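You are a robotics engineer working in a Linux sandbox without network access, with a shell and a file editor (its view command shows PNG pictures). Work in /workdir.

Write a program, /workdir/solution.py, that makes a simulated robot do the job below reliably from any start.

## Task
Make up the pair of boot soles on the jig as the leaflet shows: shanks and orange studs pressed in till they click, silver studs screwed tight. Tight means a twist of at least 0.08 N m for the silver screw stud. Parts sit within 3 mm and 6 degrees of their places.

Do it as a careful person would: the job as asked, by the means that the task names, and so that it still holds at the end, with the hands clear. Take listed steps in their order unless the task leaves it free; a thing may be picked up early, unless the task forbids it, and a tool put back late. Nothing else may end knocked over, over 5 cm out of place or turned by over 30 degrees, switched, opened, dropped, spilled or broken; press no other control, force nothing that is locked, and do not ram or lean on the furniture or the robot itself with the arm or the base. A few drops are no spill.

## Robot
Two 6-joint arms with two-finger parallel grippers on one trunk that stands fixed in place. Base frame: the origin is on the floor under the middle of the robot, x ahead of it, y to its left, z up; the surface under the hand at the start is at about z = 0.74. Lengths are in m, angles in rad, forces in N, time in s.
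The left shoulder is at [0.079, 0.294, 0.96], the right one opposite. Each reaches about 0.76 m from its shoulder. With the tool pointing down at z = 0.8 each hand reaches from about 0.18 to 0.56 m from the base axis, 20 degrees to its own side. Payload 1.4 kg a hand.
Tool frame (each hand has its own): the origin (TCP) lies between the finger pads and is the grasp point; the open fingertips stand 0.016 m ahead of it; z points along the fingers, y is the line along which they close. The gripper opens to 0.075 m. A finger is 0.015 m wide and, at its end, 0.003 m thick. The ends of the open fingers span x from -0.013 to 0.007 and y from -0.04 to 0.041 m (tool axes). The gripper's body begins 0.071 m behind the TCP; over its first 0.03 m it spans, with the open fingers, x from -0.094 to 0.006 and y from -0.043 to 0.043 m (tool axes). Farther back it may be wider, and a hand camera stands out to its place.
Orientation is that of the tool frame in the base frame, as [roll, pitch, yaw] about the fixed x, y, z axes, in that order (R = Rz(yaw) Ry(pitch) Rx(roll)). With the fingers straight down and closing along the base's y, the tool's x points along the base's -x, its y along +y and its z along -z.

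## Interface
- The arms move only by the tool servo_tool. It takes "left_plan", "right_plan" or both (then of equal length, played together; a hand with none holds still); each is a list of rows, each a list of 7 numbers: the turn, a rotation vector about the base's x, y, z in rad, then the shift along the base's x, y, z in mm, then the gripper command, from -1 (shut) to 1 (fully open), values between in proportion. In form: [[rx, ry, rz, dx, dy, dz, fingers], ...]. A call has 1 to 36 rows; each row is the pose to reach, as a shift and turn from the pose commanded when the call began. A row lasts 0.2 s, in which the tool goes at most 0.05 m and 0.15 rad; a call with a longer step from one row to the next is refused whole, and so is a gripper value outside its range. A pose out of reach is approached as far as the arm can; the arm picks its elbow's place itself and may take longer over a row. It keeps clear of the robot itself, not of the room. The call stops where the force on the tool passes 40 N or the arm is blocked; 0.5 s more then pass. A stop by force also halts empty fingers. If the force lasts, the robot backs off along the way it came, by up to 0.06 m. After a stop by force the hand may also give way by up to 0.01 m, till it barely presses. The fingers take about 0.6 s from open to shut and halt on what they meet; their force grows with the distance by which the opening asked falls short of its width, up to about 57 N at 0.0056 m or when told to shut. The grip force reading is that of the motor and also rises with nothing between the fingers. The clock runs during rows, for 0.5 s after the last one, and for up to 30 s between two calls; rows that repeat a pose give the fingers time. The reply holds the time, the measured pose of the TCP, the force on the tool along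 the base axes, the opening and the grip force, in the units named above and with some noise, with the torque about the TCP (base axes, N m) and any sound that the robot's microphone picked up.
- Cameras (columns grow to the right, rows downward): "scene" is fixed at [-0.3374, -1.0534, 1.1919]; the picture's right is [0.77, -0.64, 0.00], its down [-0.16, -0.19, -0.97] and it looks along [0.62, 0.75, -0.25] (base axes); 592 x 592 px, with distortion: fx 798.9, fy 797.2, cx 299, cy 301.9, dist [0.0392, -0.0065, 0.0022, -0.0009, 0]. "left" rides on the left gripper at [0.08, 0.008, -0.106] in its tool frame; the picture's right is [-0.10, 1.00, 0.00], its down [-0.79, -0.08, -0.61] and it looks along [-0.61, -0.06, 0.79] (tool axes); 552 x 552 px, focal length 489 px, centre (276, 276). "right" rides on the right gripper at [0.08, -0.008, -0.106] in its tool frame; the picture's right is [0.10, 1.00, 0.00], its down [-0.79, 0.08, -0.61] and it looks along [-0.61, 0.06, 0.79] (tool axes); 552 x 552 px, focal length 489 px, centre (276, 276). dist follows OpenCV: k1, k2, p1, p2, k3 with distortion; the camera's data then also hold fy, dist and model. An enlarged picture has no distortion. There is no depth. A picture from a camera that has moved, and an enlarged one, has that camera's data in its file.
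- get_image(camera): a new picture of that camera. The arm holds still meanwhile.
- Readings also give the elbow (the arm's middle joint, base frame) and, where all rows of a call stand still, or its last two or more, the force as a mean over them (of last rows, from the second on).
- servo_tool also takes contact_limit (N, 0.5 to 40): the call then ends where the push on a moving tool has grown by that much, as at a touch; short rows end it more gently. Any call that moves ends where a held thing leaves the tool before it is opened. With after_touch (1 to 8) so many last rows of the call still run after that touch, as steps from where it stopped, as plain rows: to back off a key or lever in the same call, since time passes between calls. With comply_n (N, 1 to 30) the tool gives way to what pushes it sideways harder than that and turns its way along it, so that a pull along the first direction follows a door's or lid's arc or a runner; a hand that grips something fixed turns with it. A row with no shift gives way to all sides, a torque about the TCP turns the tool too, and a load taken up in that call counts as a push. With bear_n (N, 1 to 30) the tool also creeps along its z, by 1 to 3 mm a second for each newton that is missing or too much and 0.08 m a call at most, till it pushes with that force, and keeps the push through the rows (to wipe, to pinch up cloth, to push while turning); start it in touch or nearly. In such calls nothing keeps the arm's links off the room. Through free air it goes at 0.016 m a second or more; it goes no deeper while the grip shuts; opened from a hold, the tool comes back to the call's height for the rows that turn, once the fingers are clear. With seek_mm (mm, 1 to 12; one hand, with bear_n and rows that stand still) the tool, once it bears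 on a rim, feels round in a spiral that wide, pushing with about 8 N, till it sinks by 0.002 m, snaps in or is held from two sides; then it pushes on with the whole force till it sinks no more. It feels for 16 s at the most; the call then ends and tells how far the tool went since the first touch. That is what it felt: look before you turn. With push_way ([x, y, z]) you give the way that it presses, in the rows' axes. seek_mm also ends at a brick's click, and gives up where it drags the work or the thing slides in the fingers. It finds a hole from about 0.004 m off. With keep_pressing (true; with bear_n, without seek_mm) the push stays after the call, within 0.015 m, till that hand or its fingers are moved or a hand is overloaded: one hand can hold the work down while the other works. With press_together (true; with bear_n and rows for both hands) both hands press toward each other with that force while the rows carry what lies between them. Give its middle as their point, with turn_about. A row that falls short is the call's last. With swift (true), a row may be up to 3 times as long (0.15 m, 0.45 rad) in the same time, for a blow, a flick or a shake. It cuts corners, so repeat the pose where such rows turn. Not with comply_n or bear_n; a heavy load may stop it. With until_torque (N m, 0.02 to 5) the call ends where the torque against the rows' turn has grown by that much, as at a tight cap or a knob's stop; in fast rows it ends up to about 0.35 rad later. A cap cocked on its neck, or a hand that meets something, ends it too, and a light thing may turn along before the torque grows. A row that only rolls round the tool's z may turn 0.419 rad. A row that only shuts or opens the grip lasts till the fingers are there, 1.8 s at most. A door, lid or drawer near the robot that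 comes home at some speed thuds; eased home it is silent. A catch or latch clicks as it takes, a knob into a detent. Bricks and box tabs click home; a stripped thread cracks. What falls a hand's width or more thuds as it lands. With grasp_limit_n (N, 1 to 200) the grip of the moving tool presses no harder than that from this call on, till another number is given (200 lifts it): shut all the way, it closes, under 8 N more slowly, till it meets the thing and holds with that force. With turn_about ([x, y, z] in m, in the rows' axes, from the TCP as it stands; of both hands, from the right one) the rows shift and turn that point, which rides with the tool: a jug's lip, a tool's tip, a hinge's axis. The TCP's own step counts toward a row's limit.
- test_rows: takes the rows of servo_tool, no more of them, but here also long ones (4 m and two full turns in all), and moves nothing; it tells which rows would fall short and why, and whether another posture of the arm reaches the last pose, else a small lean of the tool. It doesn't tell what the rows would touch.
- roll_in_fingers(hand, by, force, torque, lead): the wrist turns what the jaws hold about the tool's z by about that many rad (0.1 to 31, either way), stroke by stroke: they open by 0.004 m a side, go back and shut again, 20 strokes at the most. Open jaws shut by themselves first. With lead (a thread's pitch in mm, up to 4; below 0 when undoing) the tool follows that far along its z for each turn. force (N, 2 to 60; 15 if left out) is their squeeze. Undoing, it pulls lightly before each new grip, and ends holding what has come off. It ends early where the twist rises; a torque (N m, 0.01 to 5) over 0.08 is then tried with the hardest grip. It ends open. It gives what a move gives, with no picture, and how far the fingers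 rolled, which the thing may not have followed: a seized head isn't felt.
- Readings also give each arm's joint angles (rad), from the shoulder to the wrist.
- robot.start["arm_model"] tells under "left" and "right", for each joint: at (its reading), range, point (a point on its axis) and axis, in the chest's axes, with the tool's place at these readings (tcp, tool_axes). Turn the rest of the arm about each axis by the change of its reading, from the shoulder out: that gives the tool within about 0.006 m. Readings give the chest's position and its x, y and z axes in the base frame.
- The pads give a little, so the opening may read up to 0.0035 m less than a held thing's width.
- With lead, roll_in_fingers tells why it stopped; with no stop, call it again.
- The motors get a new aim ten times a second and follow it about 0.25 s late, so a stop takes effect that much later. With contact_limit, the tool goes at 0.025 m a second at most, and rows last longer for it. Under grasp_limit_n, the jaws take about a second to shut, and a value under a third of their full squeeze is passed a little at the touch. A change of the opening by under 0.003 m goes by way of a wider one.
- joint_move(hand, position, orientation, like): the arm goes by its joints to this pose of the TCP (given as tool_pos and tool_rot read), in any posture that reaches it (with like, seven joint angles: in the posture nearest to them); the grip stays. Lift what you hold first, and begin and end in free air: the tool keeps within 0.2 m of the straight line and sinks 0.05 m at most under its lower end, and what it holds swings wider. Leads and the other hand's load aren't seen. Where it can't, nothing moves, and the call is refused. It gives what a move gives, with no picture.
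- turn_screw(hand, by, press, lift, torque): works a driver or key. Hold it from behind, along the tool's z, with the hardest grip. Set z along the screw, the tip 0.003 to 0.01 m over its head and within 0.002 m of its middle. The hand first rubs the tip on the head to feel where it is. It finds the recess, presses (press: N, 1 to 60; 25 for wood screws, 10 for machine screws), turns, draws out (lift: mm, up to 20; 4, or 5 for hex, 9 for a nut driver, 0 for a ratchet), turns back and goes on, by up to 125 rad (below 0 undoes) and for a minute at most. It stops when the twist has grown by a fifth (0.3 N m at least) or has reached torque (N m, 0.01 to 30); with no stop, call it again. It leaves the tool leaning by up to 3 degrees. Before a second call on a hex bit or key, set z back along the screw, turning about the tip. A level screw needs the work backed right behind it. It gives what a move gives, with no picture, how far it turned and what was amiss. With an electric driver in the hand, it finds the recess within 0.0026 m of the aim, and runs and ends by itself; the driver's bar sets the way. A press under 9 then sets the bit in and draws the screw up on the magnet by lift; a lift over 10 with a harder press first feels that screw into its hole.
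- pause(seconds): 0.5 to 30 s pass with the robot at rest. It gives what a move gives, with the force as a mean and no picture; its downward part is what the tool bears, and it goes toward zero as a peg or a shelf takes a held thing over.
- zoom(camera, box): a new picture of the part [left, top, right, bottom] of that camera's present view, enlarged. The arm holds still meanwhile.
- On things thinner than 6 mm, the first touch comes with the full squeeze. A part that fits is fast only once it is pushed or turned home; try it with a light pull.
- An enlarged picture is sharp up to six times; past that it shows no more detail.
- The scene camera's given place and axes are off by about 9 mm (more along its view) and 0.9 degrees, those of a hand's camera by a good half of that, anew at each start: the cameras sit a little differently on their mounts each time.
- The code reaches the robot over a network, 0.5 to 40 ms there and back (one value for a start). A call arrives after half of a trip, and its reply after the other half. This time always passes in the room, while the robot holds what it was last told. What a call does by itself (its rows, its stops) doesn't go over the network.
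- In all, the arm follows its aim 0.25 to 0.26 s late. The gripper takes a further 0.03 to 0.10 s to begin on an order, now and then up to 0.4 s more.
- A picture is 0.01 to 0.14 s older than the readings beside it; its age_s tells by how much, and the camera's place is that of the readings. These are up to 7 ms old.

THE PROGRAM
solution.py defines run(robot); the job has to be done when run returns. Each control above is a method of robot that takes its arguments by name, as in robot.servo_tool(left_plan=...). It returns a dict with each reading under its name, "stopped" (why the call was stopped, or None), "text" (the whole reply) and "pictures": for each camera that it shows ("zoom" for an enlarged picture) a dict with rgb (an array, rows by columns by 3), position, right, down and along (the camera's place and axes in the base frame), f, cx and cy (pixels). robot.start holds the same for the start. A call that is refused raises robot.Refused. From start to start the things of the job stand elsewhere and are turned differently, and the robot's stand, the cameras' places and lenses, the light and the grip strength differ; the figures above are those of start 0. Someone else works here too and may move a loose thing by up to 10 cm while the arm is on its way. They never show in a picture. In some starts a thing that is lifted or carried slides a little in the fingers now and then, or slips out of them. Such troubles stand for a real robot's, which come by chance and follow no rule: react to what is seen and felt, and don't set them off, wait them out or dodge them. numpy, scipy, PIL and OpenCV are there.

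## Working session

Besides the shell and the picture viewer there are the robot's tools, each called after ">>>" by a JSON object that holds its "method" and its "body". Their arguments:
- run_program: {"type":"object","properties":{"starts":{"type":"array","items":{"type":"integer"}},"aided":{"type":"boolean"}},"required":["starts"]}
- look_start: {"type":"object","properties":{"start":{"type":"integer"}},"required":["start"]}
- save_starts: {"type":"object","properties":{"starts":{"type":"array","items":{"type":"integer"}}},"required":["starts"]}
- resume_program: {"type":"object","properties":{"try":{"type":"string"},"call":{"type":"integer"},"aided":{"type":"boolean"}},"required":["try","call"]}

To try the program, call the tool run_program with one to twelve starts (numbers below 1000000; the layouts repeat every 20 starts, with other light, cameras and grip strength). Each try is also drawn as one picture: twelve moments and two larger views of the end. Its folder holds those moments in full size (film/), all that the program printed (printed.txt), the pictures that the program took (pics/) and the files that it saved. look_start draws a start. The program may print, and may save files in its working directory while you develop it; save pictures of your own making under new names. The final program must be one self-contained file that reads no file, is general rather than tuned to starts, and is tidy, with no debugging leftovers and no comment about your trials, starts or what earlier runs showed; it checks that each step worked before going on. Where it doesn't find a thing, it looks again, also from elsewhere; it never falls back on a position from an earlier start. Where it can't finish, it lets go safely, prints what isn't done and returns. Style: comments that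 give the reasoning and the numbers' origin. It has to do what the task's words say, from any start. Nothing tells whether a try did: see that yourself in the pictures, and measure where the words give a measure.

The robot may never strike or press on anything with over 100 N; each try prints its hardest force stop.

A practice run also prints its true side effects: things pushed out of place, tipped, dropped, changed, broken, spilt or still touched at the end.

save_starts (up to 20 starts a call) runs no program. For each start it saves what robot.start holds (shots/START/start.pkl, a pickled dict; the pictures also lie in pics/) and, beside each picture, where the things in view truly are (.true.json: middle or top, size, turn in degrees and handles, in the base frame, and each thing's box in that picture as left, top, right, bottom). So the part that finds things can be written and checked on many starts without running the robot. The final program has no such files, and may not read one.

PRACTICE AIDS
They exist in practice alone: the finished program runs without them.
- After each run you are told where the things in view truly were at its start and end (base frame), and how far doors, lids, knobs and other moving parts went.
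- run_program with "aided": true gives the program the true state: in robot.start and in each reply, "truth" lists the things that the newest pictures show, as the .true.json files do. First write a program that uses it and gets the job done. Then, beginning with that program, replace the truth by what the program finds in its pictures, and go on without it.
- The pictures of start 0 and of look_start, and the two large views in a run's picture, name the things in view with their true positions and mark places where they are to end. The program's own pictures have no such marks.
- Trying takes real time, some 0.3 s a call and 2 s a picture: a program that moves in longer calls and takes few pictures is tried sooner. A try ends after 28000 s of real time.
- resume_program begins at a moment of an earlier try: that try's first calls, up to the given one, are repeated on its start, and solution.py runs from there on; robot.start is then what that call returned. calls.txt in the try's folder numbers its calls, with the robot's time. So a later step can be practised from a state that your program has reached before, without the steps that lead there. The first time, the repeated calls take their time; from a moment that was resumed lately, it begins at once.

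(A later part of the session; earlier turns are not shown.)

```bash
cd /workdir && ls && wc -l src/*.py dev/*.py && cat build.sh dev/cfg.py dev/full.py && cat src/a_geom.py src/b_parts.py
```

```text
__pycache__
build.sh
dev
mont.py
pics
runs
shots
show.py
sl.sh
solution.py
src
src_v1
start0
   117 src/a_geom.py
    72 src/b_parts.py
   410 src/c_vision.py
    47 src/d_joints.py
   190 src/e_arm.py
   309 src/f_work.py
    26 dev/base0.py
     1 dev/cfg.py
    23 dev/e1.py
    39 dev/e10.py
    49 dev/e11.py
    24 dev/e12.py
    24 dev/e2.py
    36 dev/e3.py
    15 dev/e4.py
    20 dev/e5.py
    11 dev/e6.py
    38 dev/e7.py
    22 dev/e8.py
    35 dev/e9.py
    22 dev/full.py
    84 dev/harness.py
    34 dev/kin.py
    30 dev/lib.py
    41 dev/t1.py
    16 dev/t10.py
    15 dev/t11.py
    30 dev/t12.py
    28 dev/t13.py
    30 dev/t14.py
    11 dev/t15.py
    14 dev/t16.py
    27 dev/t17.py
     7 dev/t18.py
    28 dev/t19.py
    12 dev/t2.py
     8 dev/t20.py
    16 dev/t21.py
    10 dev/t22.py
    27 dev/t23.py
    18 dev/t24.py
    14 dev/t25.py
    43 dev/t3.py
    35 dev/t4.py
    34 dev/t5.py
    69 dev/t6.py
    29 dev/t7.py
    63 dev/t8.py
    63 dev/t8b.py
    14 dev/t9.py
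    54 dev/vis0.py
  2434 total
#!/bin/bash
# usage: build.sh [suffix files]
cd /workdir; cat src/[a-y]_*.py "$@" > solution.py; python3 -m py_compile solution.py; wc -l solution.py
RESUME=None;LAST=5
ORDER=[('sole','right'),('sole','left'),('bar','right'),('shank','right'),('shank','left'),('orange','left'),('orange','right'),('silver','right'),('silver','left')]
def run(robot):
    global ROB
    ROB=Rob(robot,RESUME[1] if RESUME else 0)
    if RESUME: W=restore(*RESUME)
    else:
        fitted=[];W={s:Worker(ROB,s,fitted) for s in SIDES}
    def use(s):
        W['left' if s=='right' else 'right'].park();W[s].parked=False;return W[s]
    if not RESUME:
        for s in('left','right'):
            w=use(s);w.survey();LOG('errors',w.arm.errors/DEG,'mount',w.arm.mount[:3,3]*1e3,'jig',w.jig[:3,3]*1e3,rotvec(w.jig[:3,:3])/DEG)
        checkpoint('survey',W)
    fitted=W['left'].fitted;k=0
    for kind,s in ORDER:
        for do,part,seat in W[s].steps(kind):
            k+=1
            if k<=len(fitted): continue
            if k>LAST: return
            LOG('=====',k,s,part.name,_tm.strftime('%H:%M:%S'))
            use(s);do(part,seat);fitted.append((part,seat));checkpoint(part.name,W)
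    for w in W.values(): w.park()
import cv2
import numpy as np
from scipy.optimize import least_squares
from scipy.spatial.transform import Rotation

MM = 1e-3
DEG = np.pi / 180
UP = np.array([0.0, 0.0, 1.0])
inv = np.linalg.inv
norm = np.linalg.norm


class Trouble(Exception):
    """A step that did not work; the message says what was seen or felt."""


# ---------------------------------------------------------------- geometry

def rot(v):
    """Rotation matrix of a rotation vector."""
    a = norm(v)
    if a < 1e-12:
        return np.eye(3)
    x, y, z = np.asarray(v) / a
    k = np.array([[0, -z, y], [z, 0, -x], [-y, x, 0]])
    return np.eye(3) + np.sin(a) * k + (1 - np.cos(a)) * k @ k


def rotvec(R):
    return Rotation.from_matrix(R).as_rotvec()


def squared(R):
    """The rotation nearest to a matrix of rounded numbers."""
    u, _, vt = np.linalg.svd(R)
    return u @ vt


def pose(p=(0, 0, 0), R=None):
    T = np.eye(4)
    T[:3, 3] = p
    if R is not None:
        T[:3, :3] = R
    return T


def flat(x, y, z, yaw=0.0):
    """Pose of a thing that lies level."""
    return pose([x, y, z], rot(UP * yaw))


def at(T, P):
    return np.asarray(P) @ T[:3, :3].T + T[:3, 3]


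def raised(T, dz):
    return pose(UP * dz) @ T


def about(point, turn):
    """The motion that turns by a rotation vector about a point."""
    R = rot(turn)
    return pose(point - R @ point, R)


def gap(A, B):
    """The shift and the turn, in base axes, that lead from pose A to pose B."""
    return np.r_[B[:3, 3] - A[:3, 3], rotvec(B[:3, :3] @ A[:3, :3].T)]


def nudged(T, step):
    return pose(T[:3, 3] + step[:3], rot(step[3:]) @ T[:3, :3])


def yaw_of(T):
    return np.arctan2(T[1, 0], T[0, 0])


def heading_of(tool):
    """Where the fingers point, seen from above: square to the line along which they close."""
    return np.arctan2(-tool[0, 1], tool[1, 1])


def lean_of(T):
    return np.arccos(np.clip(T[2, 2], -1, 1))


def wrap(a, period=2 * np.pi):
    return (a + period / 2) % period - period / 2


def circle(r, z=0.0, n=32, centre=(0, 0)):
    """Points round a level circle, anticlockwise from above."""
    a = np.arange(n) * 2 * np.pi / n
    return np.c_[centre[0] + r * np.cos(a), centre[1] + r * np.sin(a), np.full(n, z)]


def along(corners, step, closed=True):
    """Evenly spread points on a polyline, with the line's direction at each."""
    ends = np.roll(corners, -1, 0) if closed else corners[1:]
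    d = ends - corners[:len(ends)]
    length = norm(d, axis=1)
    run = np.r_[0, np.cumsum(length)]
    s = np.arange(step / 2, run[-1], step)
    i = np.searchsorted(run, s) - 1
    return corners[i] + d[i] * ((s - run[i]) / length[i])[:, None], d[i] / length[i, None]


def hand_pose(point, heading, tilt, roll=0.0, held=(0, 0, 0)):
    """Tool pose that brings the tool point `held` to `point`.

    The fingers point down and lean by `tilt` toward `heading`, and close level, across the
    heading. `roll` leans them to the left of the heading."""
    R = rot(UP * heading) @ rot([roll, 0, 0]) @ rot([0, -tilt, 0]) @ np.diag([-1.0, 1, -1])
    return pose(point - R @ np.asarray(held, float), R)


# ---------------------------------------------------------------- the parts
# Sizes were measured in enlarged pictures. A sole's frame has its origin on the top face, at
# the hole for the heel pin, and x toward the toe. The right sole is given; the left mirrors it.

TABLE_Z = 0.7395
BOARD_Z = TABLE_Z + 13 * MM
JIG_Z = TABLE_Z + 12 * MM
SOLE_THICK = 9 * MM
SOLE_X = [-71, -65, -59, -52.5, -46, -27, -18, -1, 9, 27, 36, 46, 56, 66, 76, 85, 95, 104, 114,
          130, 139, 151, 161, 169, 176, 183]
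SOLE_INNER = [11.7, 23.1, 28.2, 31.5, 32, 32, 31, 27.4, 25.5, 22.2, 21.2, 21.5, 24.6, 29, 33.3,
              38.4, 43, 44, 43.8, 43.1, 42, 38.8, 35.2, 30.8, 25.3, 15.4]
SOLE_OUTER = [-11.7, -23.1, -28.2, -31.5, -32, -32, -31, -28.4, -28, -28.4, -28.8, -29.7, -32.4,
              -35.7, -38.5, -41.4, -43.5, -43.9, -43.1, -40.3, -37.7, -32, -25.9, -19.4, -11.6, 1.6]
PIN_HOLES = [(0, 0), (125, 2)]
SHANK_HOLES = [(30, -3), (70, -3)]
ORANGE_HOLES = [(148, 24), (148, -17), (102, 29), (102, -29)]
SILVER_HOLES = [(-43, 19), (-43, -19)]
RING_RADIUS = 9 * MM
HEEL_PIN, TOE_PIN = 24 * MM, 12 * MM        # heights over the jig
PIN_Y = 54 * MM                             # the heel pins stand this far to each side of the jig's middle
SIDES = {"left": 1, "right": -1}
MIDDLE = np.array([50, 0, 0]) * MM          # of a sole, and of the jig, in their own frames
BENCH = ((0.25, 0.8), (-0.65, 0.65))        # the part of the bench that the arms can reach


def on_sole(side, xy):
    """Points of the right sole, in mm, in the frame of this side's sole."""
    xy = np.array(xy, float)
    return np.concatenate([xy * [MM, -SIDES[side] * MM], np.zeros(xy.shape[:-1] + (1,))], -1)


def sole_outline(side):
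    """Anticlockwise from above."""
    xy = np.r_[np.c_[SOLE_X, SOLE_OUTER], np.c_[SOLE_X, SOLE_INNER][::-1]]
    return on_sole(side, xy if side == "right" else xy[::-1])


def sole_seat(side):
    """A seated sole in the jig's frame, whose origin is on its top, between the heel pins."""
    return pose([0, SIDES[side] * PIN_Y, SOLE_THICK])


def lathe(profile):
    return np.vstack([circle(r * MM, z * MM) for r, z in profile])


def slab(length, width, height, radius):
    """Corners of a block with rounded upright edges: long along x, its underside at z = 0."""
    arc = circle(radius * MM, n=16) @ rot(UP * np.pi / 16).T
    ring = arc + np.sign(arc) * [length / 2 - radius, width / 2 - radius, 0] * MM
    return np.vstack([ring, ring + UP * height * MM])


# Convex bodies, each with its origin in the middle of the face that it rests on.
ORANGE_BODY = lathe([(7.5, 0), (7.3, 7), (5.2, 13), (4.6, 13.5)])
HEXAGON, HEXAGON_HEIGHT = circle(8.66 * MM, n=6), 9 * MM
SILVER_CONE = lathe([(7, 9), (5.1, 15.4), (4.5, 16)])
SILVER_BODY = np.vstack([HEXAGON, HEXAGON + UP * HEXAGON_HEIGHT, SILVER_CONE])
SHANK_BODY = slab(56, 14, 9, 4)
BAR_BODY = slab(132, 18, 10, 3)
PEG = lathe([(2.8, 0), (2.8, -5.7), (1.5, -7)])
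PEG_LENGTH = 7 * MM

# A finger's outline as its camera sees it, in tool axes with y counted from the pad: the outer
# edge from root to tip, the tip, and the pad's slanted back edge.
FINGER = np.array([[8.0, 19.2, -40], [7.7, 7.5, -10.9], [7.5, 2.6, 17.2], [6.6, 0, 16],
                   [-6.9, 0.2, 16], [-53, 2.3, -40]]) * MM
CORNER = np.array([7, 0, 16]) * MM          # the fingertips' lowest point when the tool leans forward
FULL_OPENING = 0.075
```

```bash
cd /workdir && cat src/f_work.py
```

```text
# ---------------------------------------------------------------- the work

class Worker:
    """One arm, which makes up the sole on its side, and what it has found out.

    `fitted`, shared by both, lists what is on the jig as (part, seat in the jig's frame)."""

    # Where to aim at each try to get pegs into holes, in mm along and across the camera's line of
    # sight, which tells depth worst. The chamfers catch within 1.6 mm.
    AIMS = [(0, 0), (0, 0), (-2, 0), (2, 0), (0, 1.5), (0, -1.5), (-3.5, 0), (3.5, 0), (-1.5, 2.5), (1.5, -2.5)]

    def __init__(self, robot, side, fitted):
        self.arm, self.side, self.sign, self.fitted = Arm(robot, side), side, SIDES[side], fitted
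        self.sole = SOLES[side]
        self.jig = self.tray = None
        self.loose = []                     # (part, pose) of what was last seen lying about
        self.part = self.held = None        # what is in the hand, and its pose in the tool's frame
        self.parked = False

    def park(self):
        if not self.parked:
            self.arm.go(hand_pose(np.array([0.3, self.sign * 0.36, TABLE_Z + 0.2]), 0, 0))
        self.parked = True

    # ---- finding things

    def search(self, what, spot, first):
        """Looks down at the bench from one place after another, until spot(view) finds the thing."""
        places = [(x, self.sign * y) for x in (0.43, 0.33, 0.53) for y in (0.3, 0.42, 0.18, 0.06, 0.52, -0.04)]
        self.arm.set_jaws(FULL_OPENING)
        for x, y in [first] + sorted(places, key=lambda p: norm(np.subtract(p, first))):
            self.arm.go(hand_pose(np.array([x, y, TABLE_Z + 0.16]), 0, 15 * DEG * (x > 0.5)))
            found = spot(self.arm.look())
            if found is not None:
                return found
        raise Trouble(f"the {self.side} hand did not find the {what}")

    def spot_jig(self, view):
        fits = [Fit(view, self.jig_marks(SIDES), T, slack(15, 12, 4, 4), MIDDLE, 28) for T in find_jig(view, BENCH)]
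        fit = max(fits, key=lambda f: f.count)
        return fit if good(fit, 200, 0.7) else None

    def jig_marks(self, sides):
        """What shows of the jig on these sides: the printed outline, or the sole that covers it."""
        seated, prints = [part for part, _ in self.fitted], {side: print_marks(side) for side in sides}
        return lambda view, T: [m for side in sides for m in (
            [m.placed(sole_seat(side)) for m in SOLES[side].marks(view, T @ sole_seat(side))]
            if SOLES[side] in seated else [prints[side]])]

    def survey(self):
        """Finds the sole and the jig, and from several views of them the errors of camera and arm."""
        arm, s, sightings, mounts = self.arm, self.sign, [], []

        def keep(thing, z, fit):
            sightings.append((thing, z, arm.q, inv(fit.view.camera) @ fit.T @ pose(MIDDLE)))
            mounts.append(arm.find_mount(fit.view))

        def place(thing):
            _, _, q, seen = [sighting for sighting in sightings if sighting[0] == thing][0]
            return arm.truly(q, arm.errors) @ arm.mount @ seen @ pose(-MIDDLE)

        def look_round(thing, z, marks, views):
            for point, heading, tilt in views:
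                T = place(thing)
                arm.go(hand_pose(at(T, np.array(point) * MM), yaw_of(T) + heading * DEG, tilt * DEG))
                fit = Fit(arm.look(), marks, T, slack(8, 8, 2, 2), MIDDLE, 40)
                if good(fit, 100, 0.7):
                    keep(thing, z, fit)

        keep("sole", BOARD_Z + SOLE_THICK, self.search(self.sole.name, self.sole.sight, (0.42, s * 0.4)))
        look_round("sole", BOARD_Z + SOLE_THICK, self.sole.marks, [((40, 0, 50), 0, 42)])
        keep("jig", JIG_Z, self.search("jig", self.spot_jig, (0.41, s * 0.04)))
        look_round("jig", JIG_Z, self.jig_marks(SIDES), [((0, s * 50, 100), -s * 85, 15), ((100, s * 50, 75), -s * 25, 43)])
        mounts = [m for m in mounts if m is not None]
        if len(sightings) < 4 or not mounts:
            raise Trouble(f"the {self.side} camera did not see enough to calibrate its arm")
        arm.mount = nudged(arm.mount, np.median([gap(arm.mount, m) for m in mounts], axis=0))
        arm.calibrate(sightings)
        self.jig, self.tray = place("jig"), place("sole")
        self.loose = [(self.sole, self.tray)]

        # A held sole hides its pins and nearly all of the print. So the jig is measured now, with
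        # the empty hand, in the very posture in which the sole will be brought.
        seat = raised(self.jig @ sole_seat(self.side), HEEL_PIN)
        arm.go(arm.over(self.grip_at(seat @ self.sole.waist, self.tilt_for(self.sole, sole_seat(self.side))), 8 * MM))
        fit = Fit(arm.look(), self.jig_marks(SIDES), self.jig, slack(3, 2, 0.7, 1), MIDDLE, 20)
        if not good(fit, 60, 0.7):
            raise Trouble(f"the {self.side} hand did not see the jig from close by")
        self.jig = fit.T

    def locate(self, part):
        """The nearest loose part of this kind; looks for it if none is known."""
        def known():
            return min((T for kind, T in self.loose if kind is part), key=lambda T: T[0, 3], default=None)

        def spot(view):
            kinds = [part] if part is self.sole else [BAR, SHANK, ORANGE, SILVER]
            self.loose = [(kind, T) for kind in kinds for T in kind.find(view) if not self.on_jig(T)]
            return known()
        # The small parts stand in line some 130 mm inward of where the sole lay.
        inward = 0 if part is self.sole else -self.sign * 130 * MM
        return known() if known() is not None else self.search(part.name, spot, at(self.tray, [-50 * MM, inward, 0])[:2])

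    def on_jig(self, T):
        x, y, _ = at(inv(self.jig), T[:3, 3]) - MIDDLE
        return abs(x) < 0.14 and abs(y) < 0.11

    # ---- taking

    @staticmethod
    def grip_at(waist, tilt, skew=0.0, roll=0.0, opening=0.0):
        """The tool's pose with the lower fingertip 2 mm over the ground that a part rests on."""
        point = waist[:3, 3] + UP * (2 * MM + abs(np.sin(roll)) * opening / 2)
        corner = CORNER * [min(1, tilt / (45 * DEG)) ** 2, 1, 1]       # upright fingers take it in their middle
        return hand_pose(point + UP * (CORNER - corner)[0] * np.sin(tilt), yaw_of(waist) + skew, tilt, roll, corner)

    def tilt_for(self, part, seat):
        """The least lean of the fingers with which the arm reaches this seat."""
        waist = raised(self.jig @ seat @ part.waist, part.pins[0][1])
        for tilt in np.arange(part.least_tilt, 50, 2) * DEG:
            if self.arm.reaches(self.grip_at(waist, tilt)):
                break
        return tilt

    @staticmethod
    def opening_for(part, skew, roll):
        """9 mm to spare on each side; less when the fingers lean sideways, as one then stands high."""
        return min(FULL_OPENING, (part.width + 25 * MM * abs(np.sin(skew))) / np.cos(skew) + (12 if roll else 18) * MM
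                   + FULL_OPENING * (part.width > 0.04))

    def plan_grip(self, part, T, tilt):
        """The turn by which to take a part, and the tilt, skew and roll of the fingers: within reach,
        near the tilt asked, and with no other part in the camera's way."""
        arm, options = self.arm, []
        others = np.array([P[:3, 3] - T[:3, 3] for _, P in self.loose if P is not T]).reshape(-1, 3)
        for turn in np.arange(0, 2 * np.pi - 1e-6, part.period):
            waist = T @ pose(R=rot(UP * turn)) @ part.waist
            off = wrap(yaw_of(waist) - arm.bearing(waist))
            in_line = np.clip(1 - abs(others @ waist[:3, 1]) / (16 * MM), 0, 1).sum()
            if abs(off) < 150 * DEG:
                options += [(abs(off) / DEG / 10 + 5 * in_line + more + skew + 3 * roll, turn, tilt + more * DEG,
                             -np.sign(off) * skew * DEG, -np.sign(off) * roll * DEG)
                            for more in range(0, max(1, 45 - int(tilt / DEG)), 2) for skew in part.skews for roll in part.rolls]
        for _, turn, *grip in sorted(options):
            waist = T @ pose(R=rot(UP * turn)) @ part.waist
            if arm.reaches(self.grip_at(waist, *grip)):
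                return turn, grip
        raise Trouble(f"the {part.name} lies out of the {self.side} hand's reach")

    def take(self, part, tilt):
        arm = self.arm
        T = self.locate(part)
        turn, grip = self.plan_grip(part, T, tilt)
        self.loose = [(kind, P) for kind, P in self.loose if P is not T]
        opening = self.opening_for(part, *grip[1:])
        T = first = T @ pose(R=rot(UP * turn))

        def tool():
            return self.grip_at(T @ part.waist, *grip, opening)

        def see():
            fit = Fit(arm.look(), part.marks, T, slack(1.5, 1, 0.5, 2), part.middle, 20)
            if not good(fit, 30, 0.5) or norm(gap(first, fit.T)[:3]) > 8 * MM:
                self.loose = []
                raise Trouble(f"the {part.name} is no longer where it was seen")
            return fit.T
        arm.set_jaws(opening)
        arm.go(arm.over(tool(), 22 * MM))
        T = see()
        arm.creep(arm.over(tool(), 5 * MM))
        T = see()
        arm.creep(tool())
        arm.jaws(0)
        if abs(arm.opening - part.width) > 4 * MM:
            arm.jaws(opening)
            self.loose = []
            raise Trouble(f"the fingers closed to {arm.opening / MM:.0f} mm on the {part.name}")
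        # The closing fingers centre the part and square it up.
        waist = inv(arm.T) @ flat(*(T @ part.waist)[:3, 3], heading_of(arm.T))
        waist[1, 3] = 0
        self.part, self.held = part, waist @ inv(part.waist)

    # ---- putting

    def carried(self):
        return self.arm.T @ self.held

    def see_work(self, jig, sides, room):
        """Measures the part in the hand and the jig in one picture; returns the jig."""
        arm, part = self.arm, self.part
        if arm.opening < part.width - 4 * MM:
            raise Trouble(f"the {part.name} slipped out of the fingers")
        view = arm.look()
        # Between the pads it can slide and pitch, but hardly anything else.
        fit = Fit(view, part.carried, self.carried(), np.array([1.2 * MM, 0.6 * MM, 1.5 * MM, 2 * DEG, 3 * DEG, 1.5 * DEG]),
                  part.waist[:3, 3], 24)
        if not good(fit, 20, 0.4):
            raise Trouble(f"the {part.name} does not show in the fingers as it should")
        self.held = inv(arm.T) @ fit.T
        part.hide(view, fit.T)
        for kind, seat in self.fitted:
            if kind not in SOLES.values():
                kind.hide(view, jig @ seat)
        fit = Fit(view, self.jig_marks(sides), jig, room, MIDDLE, 20 if room[0] > 1 * MM else 4)
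        if part is not self.sole and not good(fit, 50, 0.5):
            raise Trouble(f"the {self.side} hand does not see the sole under the {part.name}")
        return fit.T

    def misses(self, seat):
        """How far each of the held part's pegs or holes is from its place."""
        points = np.array([point for point, _ in self.part.pins])
        return at(self.carried(), points) - at(seat, points)

    def enter(self, seat, has_entered, sides):
        """Brings the held part down until its pegs are in their holes, or its holes on their pins.
        Returns the seat as last seen."""
        arm, part, jig = self.arm, self.part, self.jig
        mouths = sorted({height for _, height in part.pins}, reverse=True)
        room = slack(0.5, 0.5, 0.2, 0.2) if part is self.sole else slack(3, 2, 1, 1)
        for aim in self.AIMS:
            def tool(height, outward=0.0):
                T = raised(jig @ seat, height) @ inv(self.held)
                return pose(rot(UP * heading_of(T)) @ [*aim, 0] * MM + arm.outward(T) * outward) @ T

            def see():
                return self.see_work(self.jig if part is self.sole else jig, sides, room)
            arm.go(arm.over(tool(mouths[0]), 12 * MM))
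            jig = see()
            # Landing a little short and sweeping outward finds a hole that is up to 3 mm off that way.
            arm.creep(arm.over(tool(mouths[0], -0.8 * MM), 3.5 * MM))
            jig = see()
            for mouth in mouths:
                arm.creep(tool(mouth, -0.8 * MM), tool(mouth - 5 * MM, 1.7 * MM))
                jig = see()
                if not has_entered(self.misses(jig @ seat), mouth):
                    break
            else:
                return jig @ seat
        raise Trouble(f"the {part.name} did not find its place")

    def let_go(self):
        self.arm.jaws(self.part.width + 12 * MM)
        self.part = self.held = None

    def lay(self, part, seat):
        """A sole or the bar: onto the pins, and down until it rests."""
        arm = self.arm
        self.take(part, self.tilt_for(part, seat))
        seat = self.enter(seat, lambda misses, mouth: misses[:, 2].max() < mouth - 2.5 * MM, SIDES)
        arm.creep(raised(seat, -2 * MM) @ inv(self.held))
        self.let_go()

    def press_in(self, part, seat):
        """A shank or an orange stud: pushes harder and harder until it clicks."""
        arm = self.arm
        self.take(part, self.tilt_for(part, seat))
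        self.enter(seat, lambda misses, mouth: misses[:, 2].max() < mouth - 2 * MM, [self.side])
        rest, heard = arm.sent, arm.heard
        for force in (4, 7, 10, 13, 16):
            stopped = arm.press(rest, self.carried()[:3, 3], force)
            heard += arm.heard
            if stopped or "snap" in heard:
                break
        if not stopped:
            arm.press(rest, self.carried()[:3, 3], 0)
        if "snap" not in heard:
            raise Trouble(f"the {part.name} did not click")
        self.let_go()

    def screw_in(self, part, seat):
        """A silver stud: half turns with a light grip, then a measured twist."""
        arm = self.arm
        self.take(part, part.least_tilt * DEG)
        seat = self.enter(seat, lambda misses, mouth: misses[0, 2] < mouth - 0.5 * MM and norm(misses[0, :2]) < 1 * MM,
                          [self.side])
        axis, lead = seat[:3, 3], gap(arm.read, arm.sent)[:3] * [0, 0, 1]
        for stroke in range(16):
            start = raised(seat, max(0, 5.8 - 0.5 * stroke) * MM) @ inv(self.held)
            if stroke:
                lead = np.clip(lead + 0.6 * gap(arm.T, start)[:3], -4 * MM, 4 * MM)
            path = [pose(lead) @ arm.aim(about(axis, -UP * a) @ start) for a in np.linspace(0, np.pi, 25)]
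            arm.jaws(12 * MM)
            if arm.send(path[2::2], until_torque=0.15, swift=True) if stroke < 10 else arm.send(path[1:], until_torque=0.15):
                for _ in range(4):
                    arm.send([about(axis, -UP * 0.02) @ arm.sent] * 3)
                    if arm.twist() > 0.22:
                        arm.send([arm.read])
                        return self.let_go()
            arm.set_jaws(26 * MM)
            arm.send([arm.sent] + arm.line(arm.sent, path[-1], 5 * MM)[:0] + path[::-2] + path[:1], swift=True)
        raise Trouble(f"the {part.name} did not get tight")

    # ---- the leaflet's steps

    def seat_on_sole(self, xy, yaw):
        """A seat in the jig's frame; yaw(bearing) gives the heading of the fingers there."""
        seat = sole_seat(self.side) @ pose(on_sole(self.side, xy))
        return seat @ pose(R=rot(UP * yaw(self.arm.bearing(self.jig @ seat) - yaw_of(self.jig))))

    def steps(self, kind):
        if kind == "sole":
            return [(self.lay, self.sole, sole_seat(self.side))]
        if kind == "bar":
            return [(self.lay, BAR, flat(0, 0, SOLE_THICK, -self.sign * np.pi / 2))]
        if kind == "shank":
            return [(self.press_in, SHANK, self.seat_on_sole(np.mean(SHANK_HOLES, 0), lambda b: 0))]
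        if kind == "orange":
            return [(self.press_in, ORANGE, self.seat_on_sole(xy, lambda b: b)) for xy in ORANGE_HOLES]
        return [(self.screw_in, SILVER, self.seat_on_sole(xy, lambda b: b + np.pi / 2)) for xy in SILVER_HOLES]
```

```bash
cd /workdir && cat src/e_arm.py src/d_joints.py
```

```text
def camera_pose(picture):
    return pose(picture["position"], squared(np.array([picture[k] for k in ("right", "down", "along")]).T))


class Arm:
    """One arm with its camera. `read` is the tool's pose as the motors tell it, T as it truly is."""

    # What the readings do not show, and how large it may be: an offset in each joint, the droop
    # of the three pitch joints at full reach, and a lean of the whole arm.
    ERROR_SPREAD = np.array([1.5, 1.5, 1.5, 2, 2.5, 2.5, 1, 1, 1, 1, 1.5]) * DEG
    # The first joint has some 3 mm of play and the others stick. Coming down at this slant, always
    # outward and round the same way, leaves every joint in the same state at each arrival.
    SLANT = 0.3
    STIFFNESS = np.array([80, 80, 80, 13, 11, 11])      # N m per rad: torque readings over the joints' lag
    TRAVEL_Z = TABLE_Z + 0.085      # of the TCP: fingers and load clear the pins by 25 mm or more

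    def __init__(self, robot, side):
        start = robot.start
        self.robot, self.side, self.sign = robot, side, SIDES[side]
        chest = pose(start["chest position"], squared(np.transpose(start["chest axes"])))
        self.joints = Joints(start["arm_model"][side], chest)
        self.errors = np.zeros(len(self.ERROR_SPREAD))
        self.note(start)
        self.sent, self.grip, self.heard = self.read, 1.0, ""
        self.mount = inv(self.read) @ camera_pose(start["pictures"][side])

    def note(self, reply):
        self.reply = reply
        self.opening = reply[self.side + "_grip_width"]
        self.read = pose(reply[self.side + "_tool_pos"],
                         Rotation.from_euler("xyz", reply[self.side + "_tool_rot"]).as_matrix())
        self.q = self.joints.solve(self.read, np.array(reply[self.side + "_joint angles"])[Joints.USED], False)

    @property
    def T(self):
        return self.truly(self.q, self.errors)

    def truly(self, q, errors):
        lever = -self.joints.forward(q)[1][2, 1:4] / 0.4
        T = self.joints.place(q + errors[:6] + np.r_[0, errors[6:9] * lever, 0, 0])
        return about(self.joints.points[0], [*errors[9:], 0]) @ T

    def angles(self, T):
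        """The joint readings at which the tool truly has this pose, or comes nearest to it."""
        q = self.joints.solve(T, self.joints.home)
        for _ in range(2):
            q = self.joints.solve(nudged(T, gap(self.truly(q, self.errors), self.joints.place(q))), q)
        return q

    def aim(self, T):
        return self.joints.place(self.angles(T))

    def reaches(self, T):
        """With 6 mm to spare, for what the next picture may add."""
        T = pose(self.outward(T) * 6 * MM) @ T
        miss = gap(self.truly(self.angles(T), self.errors), T)
        return norm(miss[:3]) < 0.5 * MM and norm(miss[3:]) < 0.4 * DEG

    def bearing(self, T):
        """The heading from the shoulder to a pose."""
        x, y, _ = T[:3, 3] - self.joints.points[0]
        return np.arctan2(y, x)

    def outward(self, T):
        return rot(UP * self.bearing(T))[:, 0]

    def over(self, T, height):
        """The pose on the slanted way down to T."""
        return pose(rot(UP * self.bearing(T)) @ [-self.SLANT, self.sign * self.SLANT, 1] * height) @ T

    def send(self, poses, **options):
        """Plays commanded poses, one a row, and returns why the call stopped early, if it did."""
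        self.heard = ""
        for first in range(0, len(poses), 36):
            part = poses[first:first + 36]
            steps = [gap(self.sent, T) for T in part]
            rows = [[float(x) for x in (*s[3:], *s[:3] / MM, self.grip)] for s in steps]
            self.note(self.robot.servo_tool(**{self.side + "_plan": rows}, **options))
            self.heard += str(self.reply.get("heard") or "")
            self.sent = part[-1]
            if self.reply["stopped"]:
                self.sent = self.read
                return self.reply["stopped"]

    def play(self, poses):
        """Ends with two rows at rest, so that the readings hold for the next picture."""
        stopped = self.send(poses + poses[-1:] * 2)
        if stopped:
            raise Trouble(f"the {self.side} arm was stopped: {stopped}")

    @staticmethod
    def rows_for(start, end, pace):
        way = gap(start, end)
        return int(max(norm(way[:3]) / pace, norm(way[3:]) / 0.125)) + 1

    def line(self, start, end, pace):
        """Commanded poses along a straight line, all within reach."""
        n, poses, q = self.rows_for(start, end, pace), [], self.q
        for t in np.arange(1, n) / n:
            q = self.joints.solve(nudged(start, gap(start, end) * t), q)
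            poses.append(self.joints.place(q))
        return poses + [end]

    def swing(self, start, end):
        """Commanded poses on the joints' own way, which never winds the wrist past its stops; kept from sagging."""
        a, b = (self.joints.solve(T, self.joints.home) for T in (start, end))
        floor, fine = min(start[2, 3], end[2, 3]), []
        for q in np.linspace(a, b, 100):
            T = self.joints.place(q)
            fine.append(self.joints.place(self.joints.solve(raised(T, max(0, floor - T[2, 3])), q)))
        poses = [start]
        for T, following in zip(fine, fine[1:] + [end]):
            if self.rows_for(poses[-1], following, 45 * MM) > 1:
                poses += self.line(poses[-1], T, 45 * MM)
        return poses[1:] + self.line(poses[-1], end, 45 * MM)

    def go(self, T):
        """Up, across and down the slant to T, to within the few millimetres that the arm trails."""
        def high(T):
            return self.aim(raised(T, max(0, self.TRAVEL_Z - T[2, 3])))
        lead, poses = self.over(T, 25 * MM), [self.sent]
        if self.T[2, 3] < self.TRAVEL_Z:        # slowly at first, while pegs or pins may still be in their holes
            poses += self.line(poses[-1], self.aim(raised(self.T, 20 * MM)), 7 * MM)
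        way = gap(self.T, lead)
        if norm(way[:2]) > 25 * MM or norm(way[3:]) > 15 * DEG:
            poses += self.line(poses[-1], high(raised(self.T, 20 * MM)), 25 * MM)
            poses += self.swing(poses[-1], high(lead))
        poses += self.line(poses[-1], self.aim(lead), 25 * MM)
        self.play(poses[1:] + self.line(poses[-1], self.aim(T), 7 * MM))

    def creep(self, *stops):
        """Through poses close by. The command keeps the lead that it has over the tool."""
        poses = [self.sent]
        for T in stops:
            end = self.joints.place(self.joints.solve(nudged(self.sent, gap(self.T, T)), self.q))
            poses += self.line(poses[-1], end, 3 * MM)
        self.play(poses[1:])

    def press(self, rest, point, force):
        """Pushes down at a point with this force beyond the command `rest`.

        A command that simply lies lower would send so soft an arm skating outward. Instead each
        joint's command leads by just the torque that the force needs, over its stiffness."""
        T, J = self.joints.forward(self.q)
        load = np.r_[-UP, np.cross(point - self.T[:3, 3], -UP)] * force
        end = self.joints.place(self.joints.solve(rest, self.q, False) + J.T @ load / self.STIFFNESS)
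        return self.send(self.line(self.sent, end, 12 * MM) + [end] * 2)

    def twist(self):
        """The torque against a clockwise turn, seen from above."""
        return self.reply[self.side + "_ft_torque"][2]

    def set_jaws(self, width):
        """Takes effect with the next rows."""
        self.grip = float(np.clip(2 * width / FULL_OPENING - 1, -1, 1))

    def jaws(self, width):
        self.set_jaws(width)
        self.send([self.sent] * 3)

    def look(self):
        picture = self.robot.get_image(camera=self.side)["pictures"][self.side]
        view = View(picture, self.T @ self.mount)
        hide_gripper(view, self.T, self.opening)
        return view

    def find_mount(self, view):
        """The camera's pose on the gripper, from the outline of the fingers in its picture."""
        bare, marks = View(view.picture, self.mount), finger_marks(self.opening)
        # The camera may sit 15 mm and a degree off its drawn place.
        fit = Fit(bare, lambda *_: [marks], np.eye(4), slack(6, 8, 0.35, 0.35), self.mount[:3, 3], search=48)
        return inv(fit.T) @ self.mount if fit.share > 0.7 else None

    def calibrate(self, sightings):
        """Finds the arm's errors from sightings (thing, its z, joint readings, its pose in the camera's
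        frame): a thing lies level, and in one place from wherever it is seen."""
        n, things = len(self.errors), sorted({s[0] for s in sightings})
        spread = np.array([0.8 * MM, 0.8 * MM, 0.4 * MM, 0.2 * DEG, 0.2 * DEG, 0.2 * DEG])
        first = {k: self.truly(q, self.errors) @ self.mount @ seen for k, _, q, seen in sightings}

        def misses(x):
            places = dict(zip(things, x[n:].reshape(-1, 3)))
            return np.concatenate([x[:n] / self.ERROR_SPREAD] + [
                gap(flat(*places[k][:2], z, places[k][2]), self.truly(q, x[:n]) @ self.mount @ seen) / spread
                for k, z, q, seen in sightings])
        x = np.concatenate([self.errors] + [[*first[k][:2, 3], yaw_of(first[k])] for k in things])
        x = least_squares(misses, x, loss="soft_l1", f_scale=3, xtol=1e-4, ftol=1e-4).x
        self.errors = x[:n]


# ---------------------------------------------------------------- the arms

class Joints:
    """One arm's kinematics, from the model that the robot gives."""

    USED = [0, 1, 3, 4, 5, 6]       # the third of the seven joints is a dummy
    # Straighter than this the elbow gains under 10 mm of reach, and the robot's own solver balks.
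    STRAIGHTEST = 0.6

    def __init__(self, model, chest):
        self.home = np.array(model["at"])[self.USED]
        self.low, self.high = (np.array(model["range"])[self.USED] + [0.04, -0.04]).T
        self.low[2] = self.STRAIGHTEST
        self.points = at(chest, model["point"])[self.USED]
        axes = np.array(model["axis"])[self.USED] @ chest[:3, :3].T
        self.axes = axes / norm(axes, axis=1)[:, None]
        self.tool = chest @ pose(model["tcp"], squared(np.array(model["tool_axes"]).T))

    def forward(self, q):
        """The tool's pose, and how it shifts and turns with each joint."""
        T, axes, points = np.eye(4), [], []
        for axis, point, angle in zip(self.axes, self.points, q - self.home):
            axes.append(T[:3, :3] @ axis)
            points.append(at(T, point))
            T = T @ about(point, axis * angle)
        T = T @ self.tool
        return T, np.vstack([np.cross(axes, T[:3, 3] - points).T, np.transpose(axes)])

    def place(self, q):
        return self.forward(q)[0]

    def solve(self, T, q, limits=True):
        """Joint angles for a pose, starting from q. Out of reach, the lean gives way before the place."""
        weight = np.array([1, 1, 1, 0.1, 0.1, 0.1])
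        low, high = (self.low, self.high) if limits else (-np.inf, np.inf)
        for _ in range(40):
            now, J = self.forward(q)
            e, J = weight * gap(now, T), weight[:, None] * J
            step = np.linalg.solve(J.T @ J + 1e-6 * np.eye(6), J.T @ e)
            free = ~((q <= low) & (step < 0) | (q >= high) & (step > 0))
            step = np.linalg.solve((J * free).T @ (J * free) + 1e-6 * np.eye(6), (J * free).T @ e)
            q = np.clip(q + step * min(1, 0.3 / max(abs(step).max(), 1e-9)), low, high)
            if abs(step).max() < 1e-4:
                break
        return q
```

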